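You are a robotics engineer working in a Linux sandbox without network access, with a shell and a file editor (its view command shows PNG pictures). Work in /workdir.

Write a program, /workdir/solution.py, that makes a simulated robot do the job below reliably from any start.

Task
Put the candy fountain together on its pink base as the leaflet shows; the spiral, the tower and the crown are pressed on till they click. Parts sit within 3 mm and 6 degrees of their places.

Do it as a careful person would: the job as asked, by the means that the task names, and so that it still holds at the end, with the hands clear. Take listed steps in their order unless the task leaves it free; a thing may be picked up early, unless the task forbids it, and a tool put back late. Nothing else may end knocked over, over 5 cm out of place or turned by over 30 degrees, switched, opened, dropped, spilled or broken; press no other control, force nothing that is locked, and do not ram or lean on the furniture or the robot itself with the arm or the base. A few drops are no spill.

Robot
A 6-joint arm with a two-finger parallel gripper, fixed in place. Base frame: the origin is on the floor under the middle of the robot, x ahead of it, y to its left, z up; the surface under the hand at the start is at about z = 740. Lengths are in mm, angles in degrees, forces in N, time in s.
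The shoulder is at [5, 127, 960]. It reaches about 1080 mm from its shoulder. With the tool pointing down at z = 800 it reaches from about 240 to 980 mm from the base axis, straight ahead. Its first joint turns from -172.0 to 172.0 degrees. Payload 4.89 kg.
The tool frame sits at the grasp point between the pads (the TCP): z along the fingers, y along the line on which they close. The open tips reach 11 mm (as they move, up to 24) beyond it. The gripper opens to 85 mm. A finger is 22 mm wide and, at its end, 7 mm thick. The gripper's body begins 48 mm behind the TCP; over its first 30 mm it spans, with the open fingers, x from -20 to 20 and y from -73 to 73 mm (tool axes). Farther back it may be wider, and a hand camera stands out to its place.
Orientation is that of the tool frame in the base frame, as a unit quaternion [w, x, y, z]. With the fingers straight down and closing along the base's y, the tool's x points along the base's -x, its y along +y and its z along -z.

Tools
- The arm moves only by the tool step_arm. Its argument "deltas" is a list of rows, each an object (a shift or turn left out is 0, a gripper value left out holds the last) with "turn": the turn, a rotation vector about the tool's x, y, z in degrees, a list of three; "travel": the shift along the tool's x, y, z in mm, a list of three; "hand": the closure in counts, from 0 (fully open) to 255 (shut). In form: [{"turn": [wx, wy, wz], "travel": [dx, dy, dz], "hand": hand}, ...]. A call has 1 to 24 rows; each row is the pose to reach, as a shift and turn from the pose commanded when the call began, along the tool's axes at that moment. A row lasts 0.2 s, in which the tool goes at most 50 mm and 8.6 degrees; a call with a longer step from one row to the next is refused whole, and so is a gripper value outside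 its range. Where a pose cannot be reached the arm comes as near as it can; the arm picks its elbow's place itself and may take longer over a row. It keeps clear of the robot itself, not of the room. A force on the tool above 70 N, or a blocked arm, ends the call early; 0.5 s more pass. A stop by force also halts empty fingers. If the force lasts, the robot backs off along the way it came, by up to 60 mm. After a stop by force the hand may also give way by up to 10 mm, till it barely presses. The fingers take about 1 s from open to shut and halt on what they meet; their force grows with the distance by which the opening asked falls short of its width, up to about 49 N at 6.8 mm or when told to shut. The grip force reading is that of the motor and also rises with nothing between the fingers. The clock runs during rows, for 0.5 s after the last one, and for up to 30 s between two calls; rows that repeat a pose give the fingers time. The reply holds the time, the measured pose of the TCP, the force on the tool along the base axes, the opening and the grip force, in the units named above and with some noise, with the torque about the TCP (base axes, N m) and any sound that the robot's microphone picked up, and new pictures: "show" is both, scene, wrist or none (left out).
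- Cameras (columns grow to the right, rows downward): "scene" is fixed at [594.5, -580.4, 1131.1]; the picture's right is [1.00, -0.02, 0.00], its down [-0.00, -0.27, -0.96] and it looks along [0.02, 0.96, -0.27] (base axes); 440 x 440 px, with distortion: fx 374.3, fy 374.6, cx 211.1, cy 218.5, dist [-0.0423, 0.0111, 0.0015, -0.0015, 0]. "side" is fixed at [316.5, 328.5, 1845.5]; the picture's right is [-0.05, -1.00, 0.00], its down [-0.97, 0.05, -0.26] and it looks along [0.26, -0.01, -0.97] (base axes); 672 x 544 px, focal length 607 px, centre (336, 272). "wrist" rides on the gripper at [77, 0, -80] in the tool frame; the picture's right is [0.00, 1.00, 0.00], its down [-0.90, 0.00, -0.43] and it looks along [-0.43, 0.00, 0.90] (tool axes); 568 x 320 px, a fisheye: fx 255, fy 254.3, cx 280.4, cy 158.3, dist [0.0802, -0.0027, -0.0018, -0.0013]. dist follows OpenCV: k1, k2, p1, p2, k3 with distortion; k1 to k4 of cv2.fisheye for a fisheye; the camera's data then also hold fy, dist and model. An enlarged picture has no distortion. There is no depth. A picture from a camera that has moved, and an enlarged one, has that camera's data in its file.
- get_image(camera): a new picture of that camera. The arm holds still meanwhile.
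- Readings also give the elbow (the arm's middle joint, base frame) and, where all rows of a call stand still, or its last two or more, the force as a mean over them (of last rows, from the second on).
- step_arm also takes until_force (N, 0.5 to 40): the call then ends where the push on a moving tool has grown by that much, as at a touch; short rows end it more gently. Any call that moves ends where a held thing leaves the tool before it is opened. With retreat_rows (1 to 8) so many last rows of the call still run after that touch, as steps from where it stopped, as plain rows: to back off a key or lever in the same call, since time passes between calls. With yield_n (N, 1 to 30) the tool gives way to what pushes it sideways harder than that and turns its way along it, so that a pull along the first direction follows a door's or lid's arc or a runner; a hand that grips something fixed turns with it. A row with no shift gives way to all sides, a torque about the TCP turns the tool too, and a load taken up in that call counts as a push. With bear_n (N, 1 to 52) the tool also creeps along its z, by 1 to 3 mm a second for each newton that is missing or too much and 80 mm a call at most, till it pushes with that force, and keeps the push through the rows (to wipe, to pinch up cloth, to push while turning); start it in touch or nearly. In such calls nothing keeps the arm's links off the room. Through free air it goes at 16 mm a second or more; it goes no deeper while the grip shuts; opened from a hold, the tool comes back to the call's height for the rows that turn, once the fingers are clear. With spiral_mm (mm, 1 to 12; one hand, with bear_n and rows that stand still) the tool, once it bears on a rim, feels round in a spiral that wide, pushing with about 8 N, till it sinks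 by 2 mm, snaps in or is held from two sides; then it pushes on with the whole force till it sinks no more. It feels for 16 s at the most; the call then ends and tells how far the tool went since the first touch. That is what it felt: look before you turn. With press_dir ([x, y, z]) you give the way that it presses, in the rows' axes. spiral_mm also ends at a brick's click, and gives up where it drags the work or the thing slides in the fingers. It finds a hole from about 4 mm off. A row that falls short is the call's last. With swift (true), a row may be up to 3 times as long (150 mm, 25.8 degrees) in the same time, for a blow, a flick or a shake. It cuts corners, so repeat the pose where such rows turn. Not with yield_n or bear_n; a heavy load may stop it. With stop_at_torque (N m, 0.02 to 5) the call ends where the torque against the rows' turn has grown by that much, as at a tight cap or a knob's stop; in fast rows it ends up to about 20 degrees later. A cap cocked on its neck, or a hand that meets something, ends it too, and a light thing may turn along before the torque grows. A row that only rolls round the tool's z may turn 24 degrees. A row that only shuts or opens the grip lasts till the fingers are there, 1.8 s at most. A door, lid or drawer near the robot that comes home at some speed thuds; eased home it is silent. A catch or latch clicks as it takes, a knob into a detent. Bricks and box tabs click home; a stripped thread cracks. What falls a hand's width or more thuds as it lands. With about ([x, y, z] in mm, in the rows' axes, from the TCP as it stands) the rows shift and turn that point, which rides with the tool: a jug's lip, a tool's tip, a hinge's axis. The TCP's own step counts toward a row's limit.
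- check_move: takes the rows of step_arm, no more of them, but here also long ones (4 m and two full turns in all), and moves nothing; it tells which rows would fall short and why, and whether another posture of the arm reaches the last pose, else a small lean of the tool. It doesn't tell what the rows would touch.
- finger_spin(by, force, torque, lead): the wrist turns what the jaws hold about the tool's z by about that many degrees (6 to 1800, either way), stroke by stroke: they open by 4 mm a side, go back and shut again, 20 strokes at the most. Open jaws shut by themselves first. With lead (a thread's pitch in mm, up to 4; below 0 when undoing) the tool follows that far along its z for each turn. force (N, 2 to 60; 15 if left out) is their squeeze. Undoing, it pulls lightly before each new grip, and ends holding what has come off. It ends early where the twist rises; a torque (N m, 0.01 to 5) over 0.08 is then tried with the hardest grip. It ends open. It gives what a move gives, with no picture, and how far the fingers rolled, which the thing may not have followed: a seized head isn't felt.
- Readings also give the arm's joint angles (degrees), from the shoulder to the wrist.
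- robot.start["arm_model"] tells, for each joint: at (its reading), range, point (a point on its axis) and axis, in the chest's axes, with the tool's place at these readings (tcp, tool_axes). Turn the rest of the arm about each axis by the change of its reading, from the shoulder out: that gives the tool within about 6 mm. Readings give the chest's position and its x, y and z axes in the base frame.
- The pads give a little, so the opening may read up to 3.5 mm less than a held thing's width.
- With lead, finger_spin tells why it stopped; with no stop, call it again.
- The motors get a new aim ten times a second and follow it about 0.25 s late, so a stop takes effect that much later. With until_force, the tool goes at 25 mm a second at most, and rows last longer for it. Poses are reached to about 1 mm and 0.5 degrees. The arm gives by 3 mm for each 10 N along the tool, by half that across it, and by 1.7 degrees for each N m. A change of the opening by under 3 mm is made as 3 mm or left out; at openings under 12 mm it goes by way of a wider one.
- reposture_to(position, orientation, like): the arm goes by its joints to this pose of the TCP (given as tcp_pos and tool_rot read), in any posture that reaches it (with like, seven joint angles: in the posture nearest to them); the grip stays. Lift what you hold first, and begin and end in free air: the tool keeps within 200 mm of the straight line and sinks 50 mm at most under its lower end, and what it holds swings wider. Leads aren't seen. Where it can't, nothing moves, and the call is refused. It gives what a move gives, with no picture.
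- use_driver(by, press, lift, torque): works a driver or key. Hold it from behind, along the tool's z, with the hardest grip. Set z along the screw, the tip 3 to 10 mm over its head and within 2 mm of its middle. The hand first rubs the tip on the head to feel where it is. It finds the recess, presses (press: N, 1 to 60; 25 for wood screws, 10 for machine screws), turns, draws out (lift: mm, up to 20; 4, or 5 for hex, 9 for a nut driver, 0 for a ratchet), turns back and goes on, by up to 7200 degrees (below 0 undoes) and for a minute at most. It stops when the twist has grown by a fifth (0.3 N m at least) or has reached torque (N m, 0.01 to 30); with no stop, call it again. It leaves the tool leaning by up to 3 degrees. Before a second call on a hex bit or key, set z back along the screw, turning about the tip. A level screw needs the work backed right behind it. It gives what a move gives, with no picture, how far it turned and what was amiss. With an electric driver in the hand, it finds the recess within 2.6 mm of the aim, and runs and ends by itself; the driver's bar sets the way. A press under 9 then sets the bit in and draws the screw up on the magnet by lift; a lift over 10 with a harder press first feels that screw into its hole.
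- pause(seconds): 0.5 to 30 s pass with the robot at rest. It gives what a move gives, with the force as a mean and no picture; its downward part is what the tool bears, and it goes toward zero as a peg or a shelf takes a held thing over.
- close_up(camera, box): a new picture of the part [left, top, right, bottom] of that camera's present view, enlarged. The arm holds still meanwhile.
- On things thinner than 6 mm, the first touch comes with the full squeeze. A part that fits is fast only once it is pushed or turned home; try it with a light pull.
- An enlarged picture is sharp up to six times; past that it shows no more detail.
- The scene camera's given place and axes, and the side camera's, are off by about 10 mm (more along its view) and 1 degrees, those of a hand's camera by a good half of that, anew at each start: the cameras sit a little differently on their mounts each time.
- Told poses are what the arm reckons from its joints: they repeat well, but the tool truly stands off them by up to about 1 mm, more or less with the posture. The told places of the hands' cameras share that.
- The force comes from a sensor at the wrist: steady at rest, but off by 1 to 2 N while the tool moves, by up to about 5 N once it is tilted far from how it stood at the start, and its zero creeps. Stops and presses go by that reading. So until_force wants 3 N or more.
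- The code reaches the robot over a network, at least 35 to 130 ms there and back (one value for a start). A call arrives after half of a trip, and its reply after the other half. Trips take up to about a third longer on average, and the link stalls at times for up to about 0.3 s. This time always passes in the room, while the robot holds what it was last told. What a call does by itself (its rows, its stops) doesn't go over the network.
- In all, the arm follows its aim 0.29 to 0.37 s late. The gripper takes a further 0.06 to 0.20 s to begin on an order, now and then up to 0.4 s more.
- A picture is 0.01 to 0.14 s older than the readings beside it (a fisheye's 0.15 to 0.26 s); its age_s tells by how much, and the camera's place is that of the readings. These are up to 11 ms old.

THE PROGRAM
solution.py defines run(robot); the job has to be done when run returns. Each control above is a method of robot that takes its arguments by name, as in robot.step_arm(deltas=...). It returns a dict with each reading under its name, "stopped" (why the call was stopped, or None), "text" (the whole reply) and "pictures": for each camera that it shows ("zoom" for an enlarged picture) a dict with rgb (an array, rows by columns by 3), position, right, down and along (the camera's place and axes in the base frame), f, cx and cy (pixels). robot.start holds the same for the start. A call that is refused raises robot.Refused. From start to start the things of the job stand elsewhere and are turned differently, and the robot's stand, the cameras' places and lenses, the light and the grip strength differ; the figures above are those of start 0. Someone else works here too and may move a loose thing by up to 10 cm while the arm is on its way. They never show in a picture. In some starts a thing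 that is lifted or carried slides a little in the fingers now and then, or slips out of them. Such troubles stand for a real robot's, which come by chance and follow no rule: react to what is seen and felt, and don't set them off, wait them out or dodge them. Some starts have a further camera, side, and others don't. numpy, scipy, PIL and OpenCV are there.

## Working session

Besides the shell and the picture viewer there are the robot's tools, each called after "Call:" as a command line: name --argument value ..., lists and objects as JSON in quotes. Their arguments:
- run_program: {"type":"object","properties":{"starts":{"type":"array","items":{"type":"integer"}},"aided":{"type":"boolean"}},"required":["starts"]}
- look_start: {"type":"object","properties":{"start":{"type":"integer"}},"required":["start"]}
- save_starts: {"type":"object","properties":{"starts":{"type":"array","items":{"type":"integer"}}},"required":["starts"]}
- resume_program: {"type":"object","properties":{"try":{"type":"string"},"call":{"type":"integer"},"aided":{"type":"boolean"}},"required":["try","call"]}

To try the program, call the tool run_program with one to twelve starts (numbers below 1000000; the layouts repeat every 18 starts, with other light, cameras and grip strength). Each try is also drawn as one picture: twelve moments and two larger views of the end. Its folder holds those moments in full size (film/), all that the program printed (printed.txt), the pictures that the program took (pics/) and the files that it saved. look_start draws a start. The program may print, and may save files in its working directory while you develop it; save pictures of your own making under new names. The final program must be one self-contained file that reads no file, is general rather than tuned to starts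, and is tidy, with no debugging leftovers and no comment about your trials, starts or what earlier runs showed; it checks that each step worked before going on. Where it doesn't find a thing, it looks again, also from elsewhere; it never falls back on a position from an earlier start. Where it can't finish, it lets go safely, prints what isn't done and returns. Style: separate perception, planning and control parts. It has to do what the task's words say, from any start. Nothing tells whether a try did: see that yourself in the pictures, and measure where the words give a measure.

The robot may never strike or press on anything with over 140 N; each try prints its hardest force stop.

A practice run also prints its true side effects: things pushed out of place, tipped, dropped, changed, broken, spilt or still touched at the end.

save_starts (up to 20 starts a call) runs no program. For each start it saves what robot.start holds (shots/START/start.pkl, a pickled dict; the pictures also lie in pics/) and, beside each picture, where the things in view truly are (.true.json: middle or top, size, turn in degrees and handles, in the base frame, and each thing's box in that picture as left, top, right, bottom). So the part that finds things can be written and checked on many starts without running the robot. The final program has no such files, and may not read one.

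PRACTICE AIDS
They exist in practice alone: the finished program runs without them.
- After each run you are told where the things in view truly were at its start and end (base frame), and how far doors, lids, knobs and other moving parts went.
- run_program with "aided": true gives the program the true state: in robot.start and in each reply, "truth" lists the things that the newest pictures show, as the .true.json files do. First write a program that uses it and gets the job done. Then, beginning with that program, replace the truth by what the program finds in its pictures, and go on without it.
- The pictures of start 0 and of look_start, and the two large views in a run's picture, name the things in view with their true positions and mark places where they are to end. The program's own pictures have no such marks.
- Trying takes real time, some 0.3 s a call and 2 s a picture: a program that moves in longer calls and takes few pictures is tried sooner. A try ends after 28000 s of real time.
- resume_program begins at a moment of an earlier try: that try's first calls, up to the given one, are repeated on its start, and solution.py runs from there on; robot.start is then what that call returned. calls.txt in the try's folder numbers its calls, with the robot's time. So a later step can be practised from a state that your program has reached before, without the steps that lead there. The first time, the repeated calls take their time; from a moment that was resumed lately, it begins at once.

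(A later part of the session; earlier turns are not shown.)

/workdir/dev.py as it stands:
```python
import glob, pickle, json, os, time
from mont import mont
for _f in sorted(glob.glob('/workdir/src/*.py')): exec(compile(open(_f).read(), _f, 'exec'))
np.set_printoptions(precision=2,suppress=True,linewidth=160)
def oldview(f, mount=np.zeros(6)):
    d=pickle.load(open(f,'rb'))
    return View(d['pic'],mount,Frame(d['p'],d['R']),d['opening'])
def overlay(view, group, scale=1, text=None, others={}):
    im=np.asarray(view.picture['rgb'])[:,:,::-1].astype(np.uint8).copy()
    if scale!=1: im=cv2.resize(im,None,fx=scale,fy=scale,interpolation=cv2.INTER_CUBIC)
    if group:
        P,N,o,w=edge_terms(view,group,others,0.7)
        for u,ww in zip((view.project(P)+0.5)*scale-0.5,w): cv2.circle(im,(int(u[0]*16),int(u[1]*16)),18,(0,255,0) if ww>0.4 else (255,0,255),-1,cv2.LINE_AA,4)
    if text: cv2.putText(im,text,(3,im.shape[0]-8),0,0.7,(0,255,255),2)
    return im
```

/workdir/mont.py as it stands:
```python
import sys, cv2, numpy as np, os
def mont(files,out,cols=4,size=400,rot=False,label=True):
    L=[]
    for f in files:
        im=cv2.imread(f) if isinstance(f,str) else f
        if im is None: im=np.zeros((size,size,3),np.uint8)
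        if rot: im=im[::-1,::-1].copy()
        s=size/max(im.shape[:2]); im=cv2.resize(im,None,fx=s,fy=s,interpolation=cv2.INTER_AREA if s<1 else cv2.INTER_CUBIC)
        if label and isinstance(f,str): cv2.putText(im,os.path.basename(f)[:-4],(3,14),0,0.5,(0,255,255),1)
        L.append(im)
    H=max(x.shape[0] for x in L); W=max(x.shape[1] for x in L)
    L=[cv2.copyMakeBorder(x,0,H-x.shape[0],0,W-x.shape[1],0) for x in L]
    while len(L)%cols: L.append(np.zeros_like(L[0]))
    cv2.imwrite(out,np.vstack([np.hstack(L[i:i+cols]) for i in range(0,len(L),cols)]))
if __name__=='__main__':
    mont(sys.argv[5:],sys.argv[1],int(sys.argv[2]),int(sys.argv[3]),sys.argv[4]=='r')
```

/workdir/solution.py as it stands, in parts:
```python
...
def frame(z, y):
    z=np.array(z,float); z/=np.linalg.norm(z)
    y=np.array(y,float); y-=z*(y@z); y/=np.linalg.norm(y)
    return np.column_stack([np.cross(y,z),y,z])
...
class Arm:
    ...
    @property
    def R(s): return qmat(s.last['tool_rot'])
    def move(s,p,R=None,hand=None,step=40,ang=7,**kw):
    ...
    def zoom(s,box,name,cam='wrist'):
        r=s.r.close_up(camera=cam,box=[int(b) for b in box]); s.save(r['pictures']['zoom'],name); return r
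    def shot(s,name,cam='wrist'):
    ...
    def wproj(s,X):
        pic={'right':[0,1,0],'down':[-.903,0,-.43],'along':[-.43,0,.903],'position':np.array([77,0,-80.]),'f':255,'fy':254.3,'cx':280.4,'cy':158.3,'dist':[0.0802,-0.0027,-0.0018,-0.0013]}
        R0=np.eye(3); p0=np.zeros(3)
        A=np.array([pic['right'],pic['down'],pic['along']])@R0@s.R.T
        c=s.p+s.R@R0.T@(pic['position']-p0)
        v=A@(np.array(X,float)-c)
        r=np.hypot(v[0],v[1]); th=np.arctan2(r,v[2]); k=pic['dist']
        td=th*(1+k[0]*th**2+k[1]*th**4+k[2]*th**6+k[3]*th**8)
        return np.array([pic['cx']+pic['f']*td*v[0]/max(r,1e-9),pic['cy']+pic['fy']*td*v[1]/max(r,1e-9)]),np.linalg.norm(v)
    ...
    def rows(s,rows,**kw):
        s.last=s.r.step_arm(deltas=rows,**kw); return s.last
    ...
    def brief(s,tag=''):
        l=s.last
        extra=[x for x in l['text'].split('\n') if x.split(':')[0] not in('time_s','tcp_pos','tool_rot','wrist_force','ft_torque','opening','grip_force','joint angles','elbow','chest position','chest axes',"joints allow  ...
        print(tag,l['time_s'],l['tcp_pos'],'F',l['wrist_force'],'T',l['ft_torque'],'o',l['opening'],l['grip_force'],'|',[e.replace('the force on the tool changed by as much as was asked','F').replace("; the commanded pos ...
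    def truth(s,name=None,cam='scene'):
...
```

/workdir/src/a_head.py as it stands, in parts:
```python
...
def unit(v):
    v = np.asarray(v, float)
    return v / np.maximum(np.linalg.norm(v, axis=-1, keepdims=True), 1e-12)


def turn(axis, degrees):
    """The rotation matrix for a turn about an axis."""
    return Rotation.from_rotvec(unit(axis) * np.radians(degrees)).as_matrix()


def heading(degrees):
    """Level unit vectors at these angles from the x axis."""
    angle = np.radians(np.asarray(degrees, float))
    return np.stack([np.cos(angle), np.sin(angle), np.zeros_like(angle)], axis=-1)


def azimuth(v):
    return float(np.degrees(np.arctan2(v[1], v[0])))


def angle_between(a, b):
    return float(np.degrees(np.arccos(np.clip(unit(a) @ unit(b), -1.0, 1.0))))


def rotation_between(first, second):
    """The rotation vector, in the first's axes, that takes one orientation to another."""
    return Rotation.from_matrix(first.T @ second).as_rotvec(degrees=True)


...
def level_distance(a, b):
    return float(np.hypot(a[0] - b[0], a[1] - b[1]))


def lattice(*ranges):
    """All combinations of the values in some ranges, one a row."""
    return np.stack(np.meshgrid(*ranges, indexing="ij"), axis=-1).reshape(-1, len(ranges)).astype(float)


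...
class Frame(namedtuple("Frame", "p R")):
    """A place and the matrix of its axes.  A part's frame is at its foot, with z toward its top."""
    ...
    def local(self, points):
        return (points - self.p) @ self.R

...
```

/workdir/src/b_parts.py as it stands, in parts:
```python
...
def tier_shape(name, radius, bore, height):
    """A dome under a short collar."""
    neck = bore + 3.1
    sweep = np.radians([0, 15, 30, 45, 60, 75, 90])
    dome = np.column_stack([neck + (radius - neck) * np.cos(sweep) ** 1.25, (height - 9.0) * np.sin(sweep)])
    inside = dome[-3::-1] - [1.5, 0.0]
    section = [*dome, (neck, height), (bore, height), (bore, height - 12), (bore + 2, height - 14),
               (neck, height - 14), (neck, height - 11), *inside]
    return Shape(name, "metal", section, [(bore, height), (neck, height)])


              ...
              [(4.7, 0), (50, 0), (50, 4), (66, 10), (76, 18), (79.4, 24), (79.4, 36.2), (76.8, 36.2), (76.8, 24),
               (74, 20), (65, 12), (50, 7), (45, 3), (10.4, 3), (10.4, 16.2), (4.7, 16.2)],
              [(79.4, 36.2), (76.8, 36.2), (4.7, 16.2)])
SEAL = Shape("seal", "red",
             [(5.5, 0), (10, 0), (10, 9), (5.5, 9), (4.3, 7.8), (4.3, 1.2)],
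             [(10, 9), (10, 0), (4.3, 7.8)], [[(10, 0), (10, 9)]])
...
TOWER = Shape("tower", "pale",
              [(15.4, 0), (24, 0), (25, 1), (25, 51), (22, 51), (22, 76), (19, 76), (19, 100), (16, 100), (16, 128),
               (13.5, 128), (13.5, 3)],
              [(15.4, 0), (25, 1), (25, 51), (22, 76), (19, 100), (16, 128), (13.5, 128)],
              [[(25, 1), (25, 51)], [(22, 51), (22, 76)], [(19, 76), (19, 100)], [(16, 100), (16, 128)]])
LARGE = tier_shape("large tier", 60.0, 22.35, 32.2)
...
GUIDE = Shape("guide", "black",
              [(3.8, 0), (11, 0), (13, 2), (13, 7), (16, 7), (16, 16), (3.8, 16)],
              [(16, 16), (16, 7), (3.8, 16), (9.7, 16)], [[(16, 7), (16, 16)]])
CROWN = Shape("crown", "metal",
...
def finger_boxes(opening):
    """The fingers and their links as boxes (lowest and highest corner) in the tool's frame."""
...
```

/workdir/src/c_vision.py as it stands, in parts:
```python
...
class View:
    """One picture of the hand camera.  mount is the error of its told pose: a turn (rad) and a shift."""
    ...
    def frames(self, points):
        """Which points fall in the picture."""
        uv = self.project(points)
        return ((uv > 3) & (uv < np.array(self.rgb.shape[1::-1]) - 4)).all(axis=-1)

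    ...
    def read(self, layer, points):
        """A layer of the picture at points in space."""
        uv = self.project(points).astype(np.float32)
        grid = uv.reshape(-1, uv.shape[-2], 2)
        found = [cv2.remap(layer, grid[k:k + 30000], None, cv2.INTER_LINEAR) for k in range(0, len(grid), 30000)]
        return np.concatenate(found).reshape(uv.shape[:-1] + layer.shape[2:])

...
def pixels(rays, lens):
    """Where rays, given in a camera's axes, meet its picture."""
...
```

View /workdir/view/a.png

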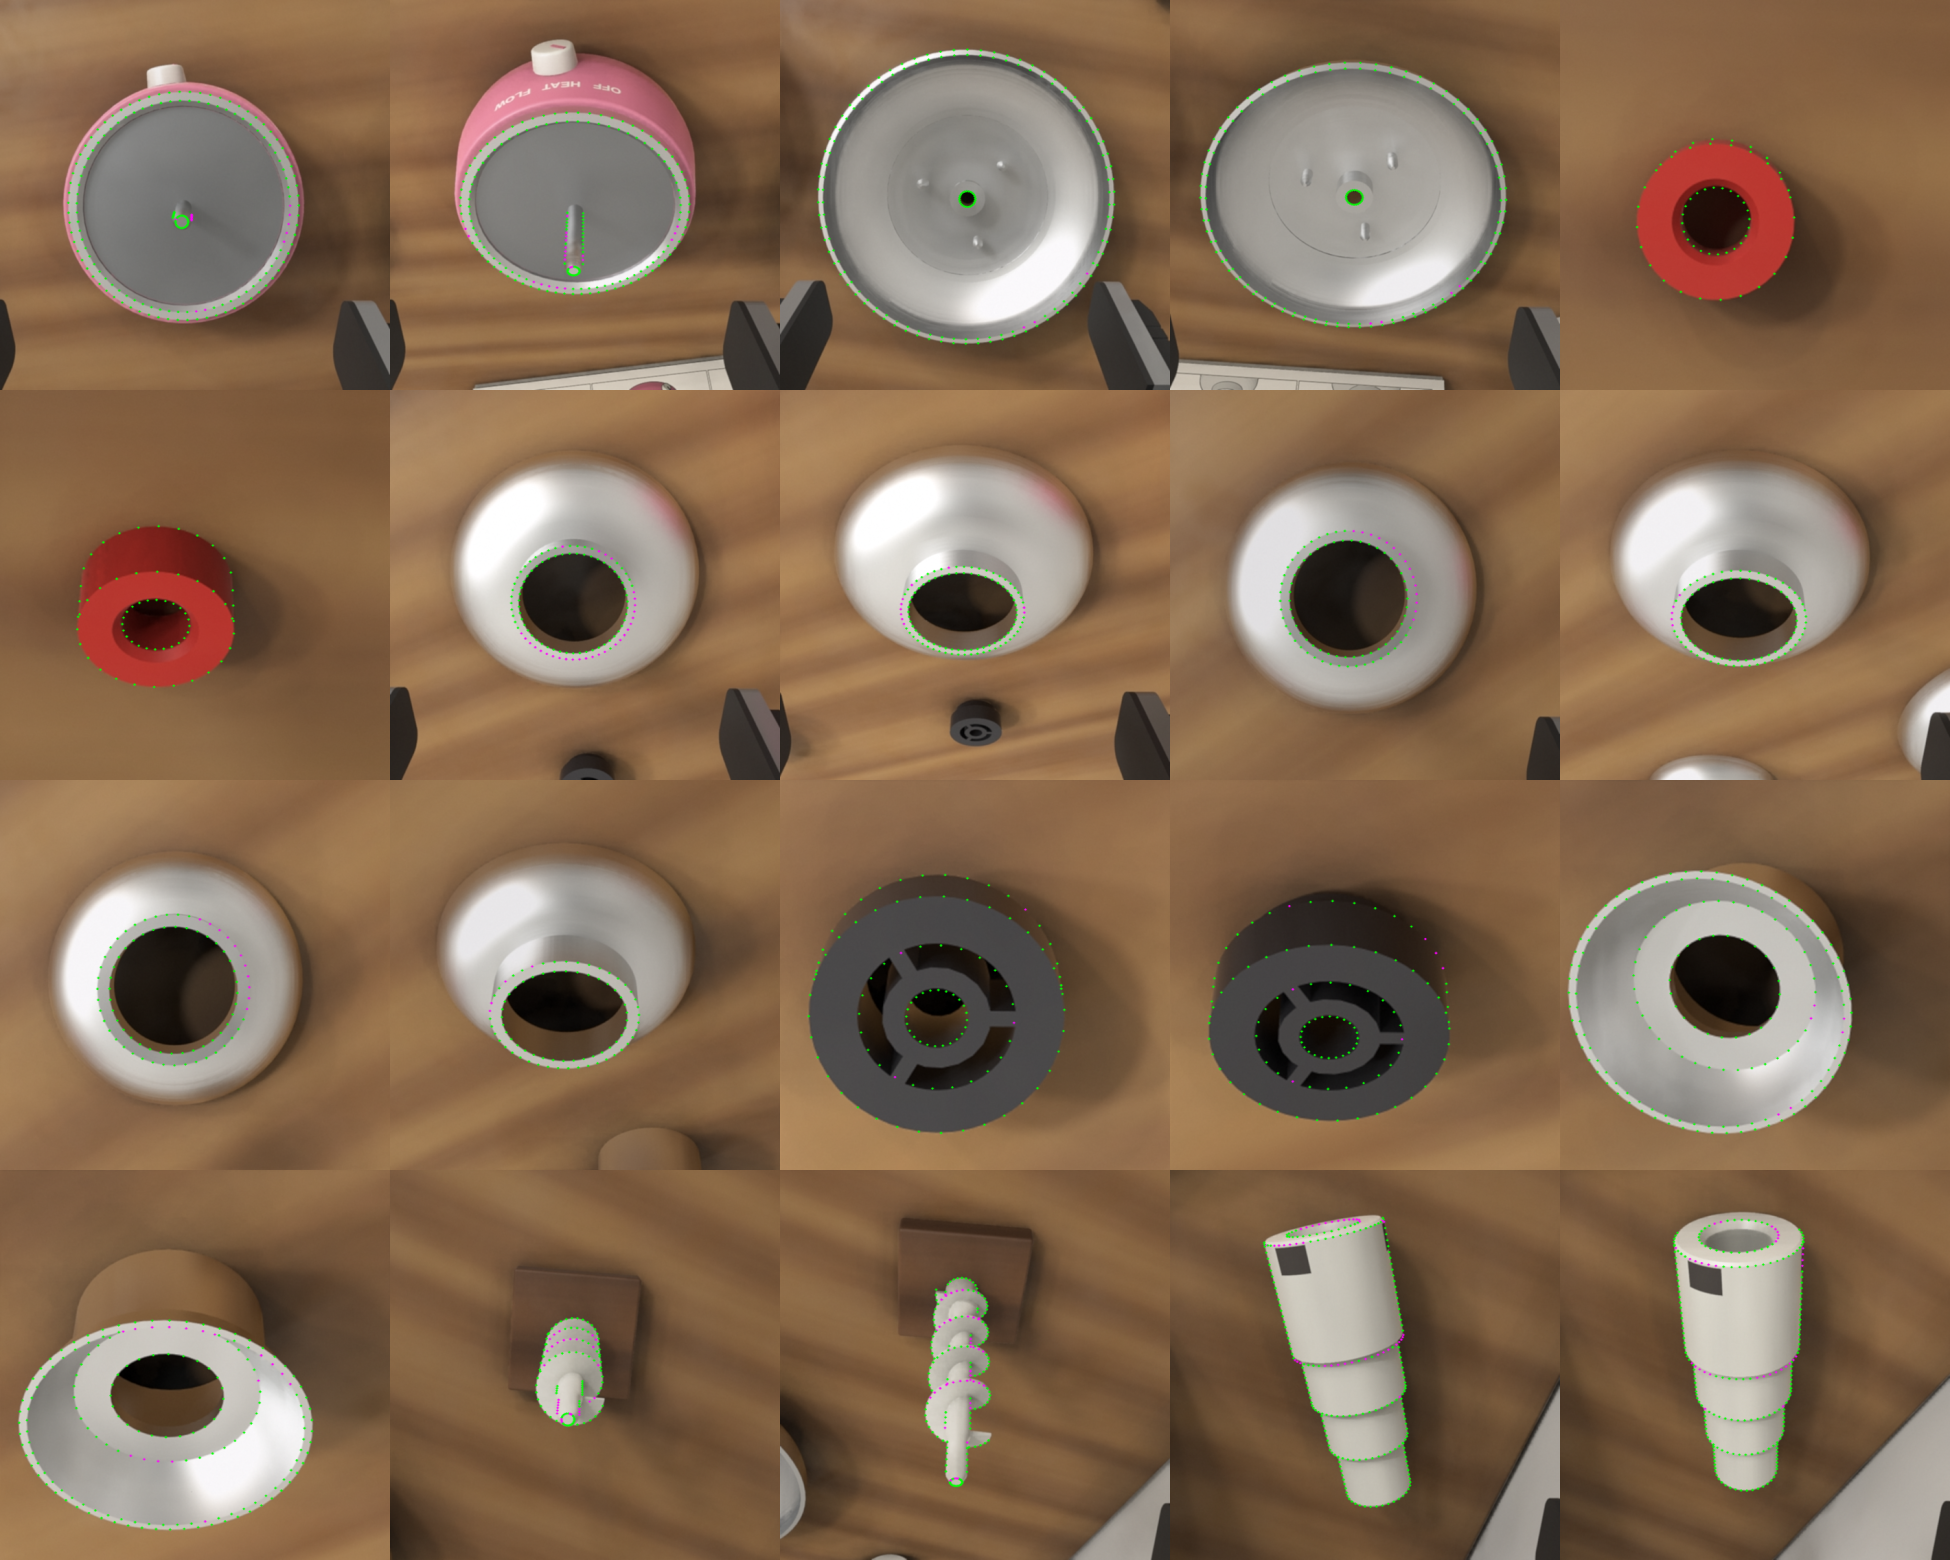

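```bash
cd /workdir && python3 - <<'E'
import re
s=open('src/b_parts.py').read()
s=s.replace("(25, 51), (22, 51)","(25, 52), (22, 52)").replace("(25, 1), (25, 51), (22, 76)","(25, 1), (25, 52), (22, 76)").replace("[(25, 1), (25, 51)], [(22, 51), (22, 76)]","[(25, 1), (25, 52)], [(22, 52), (22, 76)]")
s=s.replace("(4.3, 7.8)","(4.5, 7.8)").replace("(4.3, 1.2)","(4.5, 1.2)")
s=s.replace("""[(3.8, 0), (11, 0), (13, 2), (13, 7), (16, 7), (16, 16), (3.8, 16)],
              [(16, 16), (16, 7), (3.8, 16), (9.7, 16)], [[(16, 7), (16, 16)]])""","""[(4, 0), (11, 0), (13, 2), (13, 7), (16, 7), (16, 16), (4, 16)],
              [(16, 16), (16, 7), (4, 16), (9.9, 16)], [[(16, 7), (16, 16)]])""")
s=s.replace("36.2","36.1").replace("(4.7, 16.2)","(4.75, 16.1)").replace("(10.4, 16.2)","(10.4, 16.1)").replace("76.8","76.7").replace("neck = bore + 3.1","neck = bore + 3.15")
open('src/b_parts.py','w').write(s)
E
cat > src/e_kinematics.py <<'E'


# ======================================================================================
# Planning: the arm's postures and the room that it needs
# ======================================================================================

ARM_AXIS = np.array([60.0, 0.0, 960.0])     # where the first joint's axis meets the shoulder's
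UPPER_ARM, FOREARM, SIDE_STEP, WRIST_STEP, HAND_LENGTH = 425.0, 392.0, 127.0, 100.0, 242.0
LONGEST_REACH = 803.0                       # shoulder to wrist, with the elbow still a little bent
Posture = namedtuple("Posture", "angles elbow wrist_1 wrist_2 wrist_3")


def outward(point):
    """The level direction from the robot to a point."""
    return unit((point - ARM_AXIS) * [1, 1, 0])


def tool_down(yaw):
    """Fingers straight down, with the camera looking toward this heading."""
    return np.column_stack([-heading(yaw), heading(yaw + 90), -UP])


def posture_for(tool):
    """How the arm stands for a pose of the tool, or None where it can't.

    The angles are the first joint's, the wrist's pitch in the arm's plane and the last two joints'.
    """
    wrist_3 = tool.at(-HAND_LENGTH)
    span = level_distance(wrist_3, ARM_AXIS)
    if span < 2 * SIDE_STEP:
        return None
    waist = azimuth(wrist_3 - ARM_AXIS) - np.degrees(np.arcsin(SIDE_STEP / span))
    ahead, left = heading(waist), heading(waist + 90)
    hinge = unit(np.cross(tool.axis, left))
    pitch = np.degrees(np.arctan2(-hinge[2], hinge @ ahead))
    bend = angle_between(tool.axis, left)
    roll = np.degrees(np.arctan2(tool.R[:, 0] @ np.cross(hinge, tool.axis), -tool.R[:, 0] @ hinge))
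    wrist_2 = wrist_3 - WRIST_STEP * hinge
    wrist_1 = wrist_2 - SIDE_STEP * left
    reach = np.linalg.norm(wrist_1 - ARM_AXIS)
    if not (200 < reach < LONGEST_REACH and abs(waist) < 165 and -105 < pitch < 55 and 28 < bend < 152
            and abs(roll) < 170 and (wrist_1 - ARM_AXIS) @ ahead > 100):
        return None
    line = unit(wrist_1 - ARM_AXIS)
    along = (reach ** 2 + UPPER_ARM ** 2 - FOREARM ** 2) / (2 * reach)
    elbow = ARM_AXIS + along * line + np.sqrt(UPPER_ARM ** 2 - along ** 2) * np.cross(line, left)
    return Posture(np.array([waist, pitch, bend, roll]), elbow, wrist_1, wrist_2, wrist_3)


def orientation_for(angles):
    """The tool's axes at a posture's angles."""
    waist, pitch, bend, roll = angles
    return turn(UP, waist) @ turn(Y, pitch) @ turn(X, 90 - bend) @ tool_down(-roll)


def hand_balls(opening):
    """The hand and its camera as balls (x, y, z, radius) in the tool's frame."""
    balls = [(0, 0, -115, 42), (0, 0, -145, 42), (0, 0, -175, 44), (0, 0, -205, 46), (83, 0, -92, 23),
             (58, 0, -104, 18), (-45, 0, -93, 22), (-45, 0, -113, 22)]
    for low, high in finger_boxes(opening):
        corners = lattice(*(np.linspace(a, b, int(np.ceil((b - a) / 14)) + 1) for a, b in zip(low, high)))
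        balls += [(*corner, 0.0) for corner in corners]
    return np.array(balls, float)


def arm_balls(posture):
    """The arm's links as balls in the base frame."""
    _, elbow, wrist_1, wrist_2, wrist_3 = posture
    left = unit(wrist_2 - wrist_1)
    links = [(wrist_3, wrist_2, 54, 3), (wrist_2 - 45 * left, wrist_1, 58, 3), (wrist_1, elbow, 48, 8),
             (elbow, elbow + 140 * left, 72, 3)]
    return np.array([(*(a + share * (b - a)), radius)
                     for a, b, radius, count in links for share in np.linspace(0, 1, count)])
E
cat > src/g_control.py <<'E'


# ======================================================================================
# Control
# ======================================================================================

class Setback(Exception):
    """Something didn't go as planned; the step may be tried again."""


class Arm:
    """The robot's arm, gripper and hand camera."""

    def __init__(self, robot):
        self.robot = robot
        self.mount = np.zeros(6)
        self.clicks = 0
        self.note(robot.start)
        self.lens = robot.get_image(camera="wrist")["pictures"]["wrist"]
        self.lens_axes = self.tool.R.T @ np.column_stack([self.lens[k] for k in ("right", "down", "along")])
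        self.lens_place = self.tool.local(np.asarray(self.lens["position"], float))

    def note(self, reply):
        w, x, y, z = reply["tool_rot"]
        self.tool = Frame(np.array(reply["tcp_pos"], float), Rotation.from_quat([x, y, z, w]).as_matrix())
        self.opening = float(reply["opening"])
        self.force = np.array(reply["wrist_force"], float)
        heard = [line for line in reply["text"].splitlines() if line.startswith("heard")]
        self.clicks += any("snap" in line or "click" in line for line in heard)

    def send(self, rows, **options):
        """Runs some rows.  Tells whether a touch ended them; any other early end is a setback."""
        try:
            reply = self.robot.step_arm(deltas=rows, **options)
        except self.robot.Refused as refusal:
            raise Setback(f"a move was refused: {refusal}") from refusal
        self.note(reply)
        if reply["stopped"] and "as much as was asked" not in reply["stopped"]:
            raise Setback(reply["stopped"])
        return bool(reply["stopped"])

    def row(self, frame):
        return {"travel": self.tool.local(frame.p).tolist(), "turn": rotation_between(self.tool.R, frame.R).tolist()}

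    def follow(self, frames, stride, rest=0, **options):
        """Goes through some poses on straight lines, by so many mm a row.  Tells whether it touched something."""
        path = subdivided([self.tool, *frames], stride, 6.5)[1:]
        path += path[-1:] * rest
        return any(self.send([self.row(frame) for frame in path[k:k + 24]], **options)
                   for k in range(0, len(path), 24))

    def go(self, frames, stride=40.0):
        """Goes through some poses and comes to rest at the last."""
        self.follow(frames, stride, rest=1)
        if np.linalg.norm(self.tool.p - frames[-1].p) > 6.0:
            raise Setback("the arm fell short of a pose")

    def settle(self, frame):
        """Takes out what is left of the way to a pose close by."""
        for _ in range(3):
            off = np.linalg.norm(self.tool.p - frame.p), np.linalg.norm(rotation_between(self.tool.R, frame.R))
            if off[0] < 0.3 and off[1] < 0.15:
                return
            self.follow([frame], 10.0, rest=1)

    def set_opening(self, width):
        self.send([{"hand": int(round(np.clip(255 * (1 - width / 85.0), 0, 255)))}])

    def wide_view(self):
        return View(self.robot.get_image(camera="wrist")["pictures"]["wrist"], self.mount, self.tool, self.opening)

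    def view_of(self, centre, radius):
        """A picture of a ball in space, enlarged as far as that fits."""
        sight = self.tool.local(centre) - self.lens_place
        first = unit(np.cross(sight, Y))
        rim = heading(np.arange(0, 360, 30))[:, :2] @ np.array([first, np.cross(unit(sight), first)])
        uv = pixels((sight + radius * rim) @ self.lens_axes, self.lens)
        size = np.array(self.lens["rgb"].shape[1::-1])
        side = max(np.ptp(uv, axis=0).max(), 56.0)
        if side > 1.15 * size.min():
            return self.wide_view()
        side = int(min(side, size.min()))
        left, top = np.clip((uv.min(axis=0) + uv.max(axis=0) - side) / 2, 0, size - side).astype(int).tolist()
        reply = self.robot.close_up(camera="wrist", box=[left, top, left + side, top + side])
        return View(reply["pictures"]["zoom"], self.mount, self.tool, self.opening)


def subdivided(frames, stride, degrees):
    """Straight lines through some poses, in steps of at most this length and turn."""
    path = [frames[0]]
    for start, end in zip(frames, frames[1:]):
        twist = rotation_between(start.R, end.R)
        count = int(np.ceil(max(np.linalg.norm(end.p - start.p) / stride, np.linalg.norm(twist) / degrees, 1e-3)))
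        for share in np.arange(1, count + 1) / count:
            rotation = Rotation.from_rotvec(share * twist, degrees=True).as_matrix()
            path.append(Frame(start.p + share * (end.p - start.p), start.R @ rotation))
    return path
E
cat > build.py <<'E'
"""python3 build.py [dev files...] -> solution.py (sources, then optional development hooks)"""
import sys, glob
s=''.join(open(f).read() for f in sorted(glob.glob('/workdir/src/*.py')))
for f in sys.argv[1:]: s+='\n\n'+open(f).read()
compile(s,'solution.py','exec'); open('/workdir/solution.py','w').write(s); print(len(s.splitlines()),'lines')
E
cat > x_pano.py <<'E'
import pickle
def run(robot):
    arm=Arm(robot); out=[]
    p=np.r_[arm.tool.p[:2],1130.]; az=azimuth(outward(p))
    for yaw in (70,0,-70):
        arm.go([Frame(p,tool_down(az+yaw)@turn(Y,-12))])
        v=arm.wide_view(); out.append((v.picture,tuple(v.tool),v.opening))
    pickle.dump(out,open('pano.pkl','wb'))
E
cat > t6.py <<'E'
from dev import *
rng=np.random.default_rng(0)
for s in (0,5,13):
    d=pickle.load(open(f'shots/{s}/start.pkl','rb')); w,x,y,z=d['tool_rot']; t=Frame(np.array(d['tcp_pos']),Rotation.from_quat([x,y,z,w]).as_matrix())
    P=posture_for(t); print(P.angles,d['joint angles'],P.elbow,d['elbow'])
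e=0
for i in range(300):
    t=Frame(np.array([600,200,850.]),Rotation.from_rotvec(rng.normal(size=3)*0.6).as_matrix()@tool_down(rng.uniform(-180,180))); P=posture_for(t)
    if P: e=max(e,np.abs(orientation_for(P.angles)-t.R).max())
print(e,len(hand_balls(50)))
E
python3 t6.py && python3 build.py x_pano.py
```

```text
[24.33  0.1  89.95 24.22] [23.4, -2.8, 0.0, 104.8, 102.0, 89.9, 23.3] [  42.78   -7.79 1384.58] [38.0, -2.1, 1383.9]
[-10.29  -0.    90.   -10.29] [-11.1, 0.3, 0.0, 103.8, 104.1, 90.0, -11.1] [  64.07   -0.74 1384.98] [62.9, 6.1, 1384.9]
[-97.13   0.    90.   -97.13] [-97.9, 5.9, 0.0, 89.0, 95.0, 90.0, -97.8] [  54.36  -45.09 1382.56] [61.0, -44.2, 1383.0]
1.0269562977782698e-15 452
635 lines
```

```bash
cd /workdir && sed -i 's/425.0, 392.0, 127.0, 100.0, 242.0/425.0, 392.0, 134.0, 100.0, 242.0/' src/e_kinematics.py && python3 t6.py && python3 build.py x_pano.py
```

```text
[23.47  0.11 89.95 23.35] [23.4, -2.8, 0.0, 104.8, 102.0, 89.9, 23.3] [  40.84   -8.32 1384.49] [38.0, -2.1, 1383.9]
[-11.12  -0.    90.   -11.12] [-11.1, 0.3, 0.0, 103.8, 104.1, 90.0, -11.1] [  62.21   -0.43 1384.99] [62.9, 6.1, 1384.9]
[-97.88   0.    90.   -97.88] [-97.9, 5.9, 0.0, 89.0, 95.0, 90.0, -97.8] [  54.    -43.33 1382.74] [61.0, -44.2, 1383.0]
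1.0269562977782698e-15 452
635 lines
```

Call:
run_program --starts '[18,19,20,21,22,23,24,25,26]' --aided true

```text
start 18: the program ran to its end; ended at 12 s after 7 calls; force stops 0; side effects: none; picture: runs/015_start18/film.png
truly, at the start (base frame, mm): fountain base middle [583.0, 382.0, 787.0], turned -45.0 degrees; fountain basin middle [480.0, 559.0, 758.0], turned 36.0 degrees; spindle seal middle [411.0, 379.0, 744.0], turned 42.0 degrees; large tier middle [745.0, 261.0, 756.0], turned -36.0 degrees; medium tier middle [672.0, 109.0, 754.0], turned -77.0 degrees; small tier middle [840.0, 120.0, 753.0], turned 133.0 degrees; spiral guide middle [853.0, 309.0, 748.0], turned -9.0 degrees; spiral feeder middle [278.0, 519.0, 808.0], turned -27.0 degrees; fountain tower middle [445.0, 789.0, 765.0], turned 75.0 degrees; fountain crown middle [936.0, 165.0, 756.0], turned -4.0 degrees; drying peg middle [278.0, 519.0, 753.0], turned -27.0 degrees
truly, at the end (base frame, mm): fountain base middle [583.0, 382.0, 787.0], turned -45.0 degrees; fountain basin middle [480.0, 559.0, 758.0], turned 36.0 degrees; spindle seal middle [411.0, 379.0, 744.0], turned 42.0 degrees; large tier middle [745.0, 261.0, 756.0], turned -36.0 degrees; medium tier middle [672.0, 109.0, 754.0], turned -77.0 degrees; small tier middle [840.0, 120.0, 753.0], turned 133.0 degrees; spiral guide middle [853.0, 309.0, 748.0], turned -9.0 degrees; spiral feeder middle [278.0, 519.0, 808.0], turned -27.0 degrees; fountain tower middle [445.0, 789.0, 765.0], turned 75.0 degrees; fountain crown middle [936.0, 165.0, 756.0], turned -4.0 degrees; drying peg middle [278.0, 519.0, 753.0], turned -27.0 degrees

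start 19: the program ran to its end; ended at 11 s after 7 calls; force stops 0; side effects: none; picture: runs/015_start19/film.png
truly, at the start (base frame, mm): fountain base middle [601.0, 565.0, 787.0], turned 60.0 degrees; fountain basin middle [457.0, 689.0, 758.0], turned -51.0 degrees; spindle seal middle [363.0, 591.0, 744.0], turned -167.0 degrees; large tier middle [750.0, 461.0, 756.0], turned -45.0 degrees; medium tier middle [489.0, 439.0, 754.0], turned 128.0 degrees; small tier middle [702.0, 346.0, 753.0], turned 45.0 degrees; spiral guide middle [638.0, 266.0, 748.0], turned -9.0 degrees; spiral feeder middle [287.0, 748.0, 808.0], turned -46.0 degrees; fountain tower middle [371.0, 520.0, 765.0], turned 170.0 degrees; fountain crown middle [818.0, 181.0, 756.0], turned 63.0 degrees
truly, at the end (base frame, mm): fountain base middle [601.0, 565.0, 787.0], turned 60.0 degrees; fountain basin middle [457.0, 689.0, 758.0], turned -51.0 degrees; spindle seal middle [363.0, 591.0, 744.0], turned -167.0 degrees; large tier middle [750.0, 461.0, 756.0], turned -45.0 degrees; medium tier middle [489.0, 439.0, 754.0], turned 128.0 degrees; small tier middle [702.0, 346.0, 753.0], turned 45.0 degrees; spiral guide middle [638.0, 266.0, 748.0], turned -9.0 degrees; spiral feeder middle [287.0, 748.0, 808.0], turned -46.0 degrees; fountain tower middle [371.0, 520.0, 765.0], turned 170.0 degrees; fountain crown middle [818.0, 181.0, 756.0], turned 63.0 degrees

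start 20: the program ran to its end; ended at 13 s after 8 calls; force stops 0; side effects: none; picture: runs/015_start20/film.png
truly, at the start (base frame, mm): fountain base middle [560.0, 558.0, 787.0], turned -134.0 degrees; fountain basin middle [414.0, 707.0, 758.0], turned -44.0 degrees; spindle seal middle [327.0, 580.0, 744.0], turned -34.0 degrees; large tier middle [892.0, 364.0, 756.0], turned 148.0 degrees; medium tier middle [482.0, 398.0, 754.0], turned 147.0 degrees; small tier middle [658.0, 239.0, 753.0], turned -136.0 degrees; spiral guide middle [751.0, 442.0, 748.0], turned -23.0 degrees; spiral feeder middle [245.0, 740.0, 808.0], turned -38.0 degrees; fountain tower middle [419.0, 902.0, 765.0], turned 144.0 degrees; fountain crown middle [580.0, 320.0, 756.0], turned -93.0 degrees; drying peg middle [245.0, 740.0, 753.0], turned -38.0 degrees
truly, at the end (base frame, mm): fountain base middle [560.0, 558.0, 787.0], turned -134.0 degrees; fountain basin middle [414.0, 707.0, 758.0], turned -44.0 degrees; spindle seal middle [327.0, 580.0, 744.0], turned -34.0 degrees; large tier middle [892.0, 364.0, 756.0], turned 148.0 degrees; medium tier middle [482.0, 398.0, 754.0], turned 147.0 degrees; small tier middle [658.0, 239.0, 753.0], turned -136.0 degrees; spiral guide middle [751.0, 442.0, 748.0], turned -23.0 degrees; spiral feeder middle [245.0, 740.0, 808.0], turned -38.0 degrees; fountain tower middle [419.0, 902.0, 765.0], turned 144.0 degrees; fountain crown middle [580.0, 320.0, 756.0], turned -93.0 degrees; drying peg middle [245.0, 740.0, 753.0], turned -38.0 degrees

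start 21: the program ran to its end; ended at 12 s after 7 calls; force stops 0; side effects: none; picture: runs/015_start21/film.png
truly, at the start (base frame, mm): fountain base middle [572.0, 509.0, 787.0], turned -47.0 degrees; fountain basin middle [343.0, 561.0, 758.0], turned -50.0 degrees; spindle seal middle [410.0, 401.0, 744.0], turned 57.0 degrees; large tier middle [703.0, 387.0, 756.0], turned -44.0 degrees; medium tier middle [592.0, 287.0, 754.0], turned -74.0 degrees; small tier middle [781.0, 237.0, 753.0], turned -49.0 degrees; spiral guide middle [648.0, 163.0, 748.0], turned 167.0 degrees; spiral feeder middle [311.0, 752.0, 808.0], turned -44.0 degrees; fountain tower middle [446.0, 788.0, 765.0], turned -154.0 degrees; fountain crown middle [834.0, 316.0, 756.0], turned -27.0 degrees; drying peg middle [311.0, 752.0, 753.0], turned -44.0 degrees
truly, at the end (base frame, mm): fountain base middle [572.0, 509.0, 787.0], turned -47.0 degrees; fountain basin middle [343.0, 561.0, 758.0], turned -50.0 degrees; spindle seal middle [410.0, 401.0, 744.0], turned 57.0 degrees; large tier middle [703.0, 387.0, 756.0], turned -44.0 degrees; medium tier middle [592.0, 287.0, 754.0], turned -74.0 degrees; small tier middle [781.0, 237.0, 753.0], turned -49.0 degrees; spiral guide middle [648.0, 163.0, 748.0], turned 167.0 degrees; spiral feeder middle [311.0, 752.0, 808.0], turned -44.0 degrees; fountain tower middle [446.0, 788.0, 765.0], turned -154.0 degrees; fountain crown middle [834.0, 316.0, 756.0], turned -27.0 degrees; drying peg middle [311.0, 752.0, 753.0], turned -44.0 degrees

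start 22: the program crashed; ended at 3 s after 3 calls; force stops 0; side effects: none; picture: runs/015_start22/film.png
truly, at the start (base frame, mm): fountain base middle [442.0, 394.0, 787.0], turned -165.0 degrees; fountain basin middle [385.0, 605.0, 758.0], turned -45.0 degrees; spindle seal middle [555.0, 676.0, 744.0], turned -149.0 degrees; large tier middle [757.0, 380.0, 756.0], turned -66.0 degrees; medium tier middle [560.0, 267.0, 754.0], turned -140.0 degrees; small tier middle [853.0, 280.0, 753.0], turned 137.0 degrees; spiral guide middle [640.0, 192.0, 748.0], turned -106.0 degrees; spiral feeder middle [222.0, 643.0, 808.0], turned -67.0 degrees; fountain tower middle [278.0, 788.0, 765.0], turned -107.0 degrees; fountain crown middle [621.0, 526.0, 756.0], turned -28.0 degrees
truly, at the end (base frame, mm): fountain base middle [442.0, 394.0, 787.0], turned -165.0 degrees; fountain basin middle [385.0, 605.0, 758.0], turned -45.0 degrees; spindle seal middle [555.0, 676.0, 744.0], turned -149.0 degrees; large tier middle [757.0, 380.0, 756.0], turned -66.0 degrees; medium tier middle [560.0, 267.0, 754.0], turned -140.0 degrees; small tier middle [853.0, 280.0, 753.0], turned 137.0 degrees; spiral guide middle [640.0, 192.0, 748.0], turned -106.0 degrees; spiral feeder middle [222.0, 643.0, 808.0], turned -67.0 degrees; fountain tower middle [278.0, 788.0, 765.0], turned -107.0 degrees; fountain crown middle [621.0, 526.0, 756.0], turned -28.0 degrees
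Traceback (most recent call last):
  File "solution.py", line 562, in send
    reply = self.robot.step_arm(deltas=rows, **options)
Refused: row 1 steps farther than a row can; nothing moved

The above exception was the direct cause of the following exception:

Traceback (most recent call last):
  File "solution.py", line 633, in run
    arm.go([Frame(p,tool_down(az+yaw)@turn(Y,-12))])
    ~~~~~~^^^^^^^^^^^^^^^^^^^^^^^^^^^^^^^^^^^^^^^^^^
  File "solution.py", line 582, in go
    self.follow(frames, stride, rest=1)
    ~~~~~~~~~~~^^^^^^^^^^^^^^^^^^^^^^^^
  File "solution.py", line 577, in follow
    return any(self.send([self.row(frame) for frame in path[k:k + 24]], **options)
  File "solution.py", line 577, in <genexpr>
    return any(self.send([self.row(frame) for frame in path[k:k + 24]], **options)
               ~~~~~~~~~^^^^^^^^^^^^^^^^^^^^^^^^^^^^^^^^^^^^^^^^^^^^^^^^^^^^^^^^^^
  File "solution.py", line 564, in send
    raise Setback(f"a move was refused: {refusal}") from refusal
<run_path>.Setback: a move was refused: row 1 steps farther than a row can; nothing moved

start 23: the program ran to its end; ended at 14 s after 8 calls; force stops 0; side effects: none; picture: runs/015_start23/film.png
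truly, at the start (base frame, mm): fountain base middle [585.0, 429.0, 787.0], turned -64.0 degrees; fountain basin middle [458.0, 796.0, 758.0], turned -135.0 degrees; spindle seal middle [403.0, 474.0, 744.0], turned -52.0 degrees; large tier middle [748.0, 343.0, 756.0], turned 145.0 degrees; medium tier middle [654.0, 223.0, 754.0], turned -117.0 degrees; small tier middle [688.0, 593.0, 753.0], turned 50.0 degrees; spiral guide middle [890.0, 256.0, 748.0], turned 124.0 degrees; spiral feeder middle [364.0, 650.0, 808.0], turned -22.0 degrees; fountain tower middle [462.0, 598.0, 765.0], turned 44.0 degrees; fountain crown middle [971.0, 414.0, 756.0], turned 59.0 degrees; drying peg middle [364.0, 650.0, 753.0], turned -22.0 degrees
truly, at the end (base frame, mm): fountain base middle [585.0, 429.0, 787.0], turned -64.0 degrees; fountain basin middle [458.0, 796.0, 758.0], turned -135.0 degrees; spindle seal middle [403.0, 474.0, 744.0], turned -52.0 degrees; large tier middle [748.0, 343.0, 756.0], turned 145.0 degrees; medium tier middle [654.0, 223.0, 754.0], turned -117.0 degrees; small tier middle [688.0, 593.0, 753.0], turned 50.0 degrees; spiral guide middle [890.0, 256.0, 748.0], turned 124.0 degrees; spiral feeder middle [364.0, 650.0, 808.0], turned -22.0 degrees; fountain tower middle [462.0, 598.0, 765.0], turned 44.0 degrees; fountain crown middle [971.0, 414.0, 756.0], turned 59.0 degrees

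start 24: the program ran to its end; ended at 11 s after 7 calls; force stops 0; side effects: none; picture: runs/015_start24/film.png
truly, at the start (base frame, mm): fountain base middle [699.0, 408.0, 787.0], turned -135.0 degrees; fountain basin middle [465.0, 454.0, 758.0], turned -165.0 degrees; spindle seal middle [747.0, 502.0, 744.0], turned 8.0 degrees; large tier middle [877.0, 304.0, 756.0], turned -110.0 degrees; medium tier middle [705.0, 180.0, 754.0], turned -31.0 degrees; small tier middle [806.0, 19.0, 753.0], turned 158.0 degrees; spiral guide middle [953.0, 183.0, 748.0], turned 167.0 degrees; spiral feeder middle [390.0, 655.0, 808.0], turned -6.0 degrees; fountain tower middle [641.0, 562.0, 765.0], turned -111.0 degrees; fountain crown middle [576.0, 269.0, 756.0], turned 34.0 degrees; drying peg middle [390.0, 655.0, 753.0], turned -6.0 degrees
truly, at the end (base frame, mm): fountain base middle [699.0, 408.0, 787.0], turned -135.0 degrees; fountain basin middle [465.0, 454.0, 758.0], turned -165.0 degrees; spindle seal middle [747.0, 502.0, 744.0], turned 8.0 degrees; large tier middle [877.0, 304.0, 756.0], turned -110.0 degrees; medium tier middle [705.0, 180.0, 754.0], turned -31.0 degrees; small tier middle [806.0, 19.0, 753.0], turned 158.0 degrees; spiral guide middle [953.0, 183.0, 748.0], turned 167.0 degrees; spiral feeder middle [390.0, 655.0, 808.0], turned -6.0 degrees; fountain tower middle [641.0, 562.0, 765.0], turned -111.0 degrees; fountain crown middle [576.0, 269.0, 756.0], turned 34.0 degrees

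start 25: the program ran to its end; ended at 11 s after 7 calls; force stops 0; side effects: none; picture: runs/015_start25/film.png
truly, at the start (base frame, mm): fountain base middle [356.0, 479.0, 787.0], turned 46.0 degrees; fountain basin middle [474.0, 615.0, 758.0], turned 135.0 degrees; spindle seal middle [491.0, 394.0, 744.0], turned 131.0 degrees; large tier middle [620.0, 469.0, 756.0], turned -94.0 degrees; medium tier middle [725.0, 278.0, 754.0], turned 172.0 degrees; small tier middle [814.0, 382.0, 753.0], turned 62.0 degrees; spiral guide middle [790.0, 181.0, 748.0], turned 116.0 degrees; spiral feeder middle [231.0, 611.0, 808.0], turned -75.0 degrees; fountain tower middle [400.0, 770.0, 765.0], turned 119.0 degrees; fountain crown middle [907.0, 208.0, 756.0], turned -90.0 degrees
truly, at the end (base frame, mm): fountain base middle [356.0, 479.0, 787.0], turned 46.0 degrees; fountain basin middle [474.0, 615.0, 758.0], turned 135.0 degrees; spindle seal middle [491.0, 394.0, 744.0], turned 131.0 degrees; large tier middle [620.0, 469.0, 756.0], turned -94.0 degrees; medium tier middle [725.0, 278.0, 754.0], turned 172.0 degrees; small tier middle [814.0, 382.0, 753.0], turned 62.0 degrees; spiral guide middle [790.0, 181.0, 748.0], turned 116.0 degrees; spiral feeder middle [231.0, 611.0, 808.0], turned -75.0 degrees; fountain tower middle [400.0, 770.0, 765.0], turned 119.0 degrees; fountain crown middle [907.0, 208.0, 756.0], turned -90.0 degrees

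start 26: the program ran to its end; ended at 10 s after 7 calls; force stops 0; side effects: none; picture: runs/015_start26/film.png
truly, at the start (base frame, mm): fountain base middle [592.0, 537.0, 787.0], turned -137.0 degrees; fountain basin middle [458.0, 674.0, 758.0], turned -61.0 degrees; spindle seal middle [646.0, 680.0, 744.0], turned -146.0 degrees; large tier middle [755.0, 476.0, 756.0], turned -42.0 degrees; medium tier middle [668.0, 358.0, 754.0], turned 70.0 degrees; small tier middle [790.0, 235.0, 753.0], turned -147.0 degrees; spiral guide middle [537.0, 327.0, 748.0], turned -121.0 degrees; spiral feeder middle [302.0, 611.0, 808.0], turned -33.0 degrees; fountain tower middle [469.0, 909.0, 765.0], turned 53.0 degrees; fountain crown middle [895.0, 270.0, 756.0], turned 107.0 degrees
truly, at the end (base frame, mm): fountain base middle [592.0, 537.0, 787.0], turned -137.0 degrees; fountain basin middle [458.0, 674.0, 758.0], turned -61.0 degrees; spindle seal middle [646.0, 680.0, 744.0], turned -146.0 degrees; large tier middle [755.0, 476.0, 756.0], turned -42.0 degrees; medium tier middle [668.0, 358.0, 754.0], turned 70.0 degrees; small tier middle [790.0, 235.0, 753.0], turned -147.0 degrees; spiral guide middle [537.0, 327.0, 748.0], turned -121.0 degrees; spiral feeder middle [302.0, 611.0, 808.0], turned -33.0 degrees; fountain tower middle [469.0, 909.0, 765.0], turned 53.0 degrees; fountain crown middle [895.0, 270.0, 756.0], turned 107.0 degrees
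```

```bash
cd /workdir && cut -c1-400 runs/015_start22/calls.txt; python3 - <<'E'
from dev import *
d=pickle.load(open('shots/4/start.pkl','rb')); print(d['tcp_pos'],d['joint angles'])
for s in range(18):
    d=pickle.load(open(f'shots/{s}/start.pkl','rb')); p=np.array(d['tcp_pos']); print(s,p,round(level_distance(p,ARM_AXIS)),round(azimuth(outward(p))),end=' | ')
p=np.r_[pickle.load(open('shots/4/start.pkl','rb'))['tcp_pos'][:2],1130]
for yaw in (70,0,-70): print(posture_for(Frame(p,tool_down(azimuth(outward(p))+yaw)@turn(Y,-12))))
E
```

```text
1 0.1 s get_image
2 2.8 s step_arm
[597.0, 84.4, 1058.2] [-5.4, 5.9, 0.0, 96.2, 102.1, 90.0, -5.4]
0 [ 430.4  307.1 1060.6] 481 40 | 1 [ 505.9   78.5 1079.2] 453 10 | 2 [ 183.4  442.3 1046.1] 459 74 | 3 [ 524.4  199.  1042.4] 505 23 | 4 [ 597.    84.4 1058.2] 544 9 | 5 [ 559.3   38.4 1047.8] 501 4 | 6 [ 361.5  312.1 1028.6] 434 46 | 7 [ 220.4  413.1 1041.4] 443 69 | 8 [ 501.9  185.  1105.8] 479 23 | 9 [ 114.5  460.4 1063.6] 464 83 | 10 [ 354.4  313.3 1017.3] 430 47 | 11 [ 590.5  201.7 1081.1] 568 21 | 12 [ 406.1  378.8 1083.7] 513 48 | 13 [ 119.5 -547.6 1106.8] 551 -84 | 14 [ 613.1   88.6 1097.9] 560 9 | 15 [ 232.6  369.2 1009.2] 408 65 | 16 [ 559.3   55.6 1051. ] 502 6 | 17 [  95.8  491.7 1021.8] 493 86 | Posture(angles=array([-10.89,  -0.04,  78.  , -89.82]), elbow=array([  79.29,   -3.71, 1384.55]), wrist_1=array([ 463.83,  -77.68, 1366.64]), wrist_2=array([ 489.14,   53.91, 1366.64]), wrist_3=array([ 587.34,   35.02, 1366.71]))
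Posture(angles=array([ -6.83, -11.56,  86.76, -15.43]), elbow=array([  46.71,    1.59, 1384.79]), wrist_1=array([ 434.08,  -44.81, 1346.67]), wrist_2=array([ 450.02,   88.24, 1346.67]), wrist_3=array([ 547.3 ,   76.59, 1366.71]))
Posture(angles=array([ -0.62,  -5.99, 100.42,  59.9 ]), elbow=array([  80.79,   -0.23, 1384.49]), wrist_1=array([ 471.75,   -4.48, 1356.28]), wrist_2=array([ 473.21,  129.52, 1356.28]), wrist_3=array([ 572.66,  128.44, 1366.71]))
```

View /workdir/runs/015_start22/film.png

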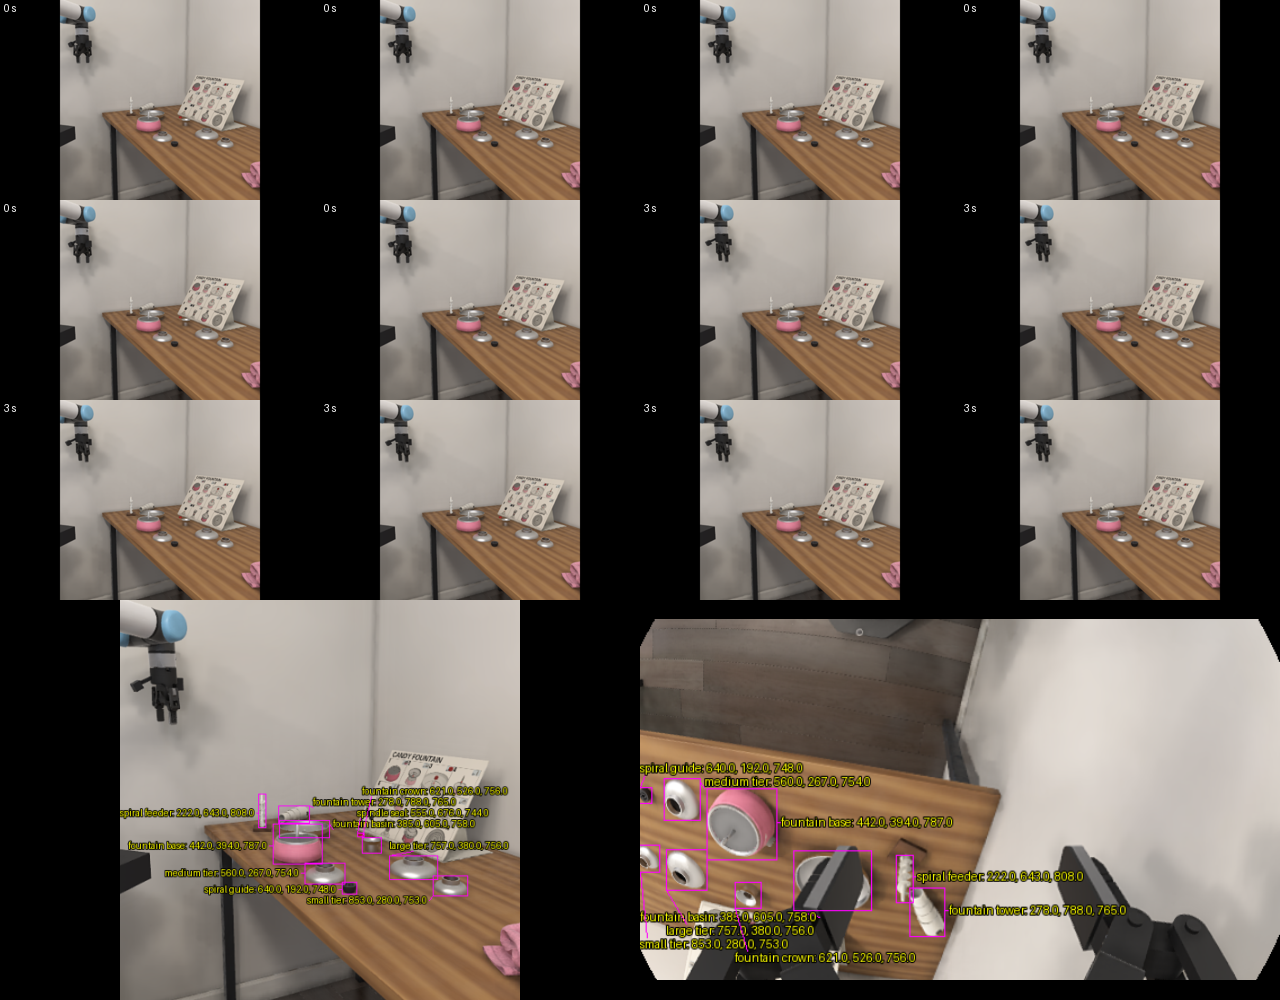

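```bash
cd /workdir && cat > x_pano.py <<'E'
import pickle
def run(robot):
    arm=Arm(robot); out=[]
    print(arm.tool.p, robot.start['joint angles'], robot.start['tool_rot'])
    _n=arm.note
    def note(r): print(r['text']); _n(r)
    arm.note=note
    p=np.r_[arm.tool.p[:2],1130.]; az=azimuth(outward(p))
    try: arm.go([Frame(p,tool_down(az+70)@turn(Y,-12))])
    except Setback as e: print(e)
E
python3 build.py x_pano.py
```

```text
637 lines
```

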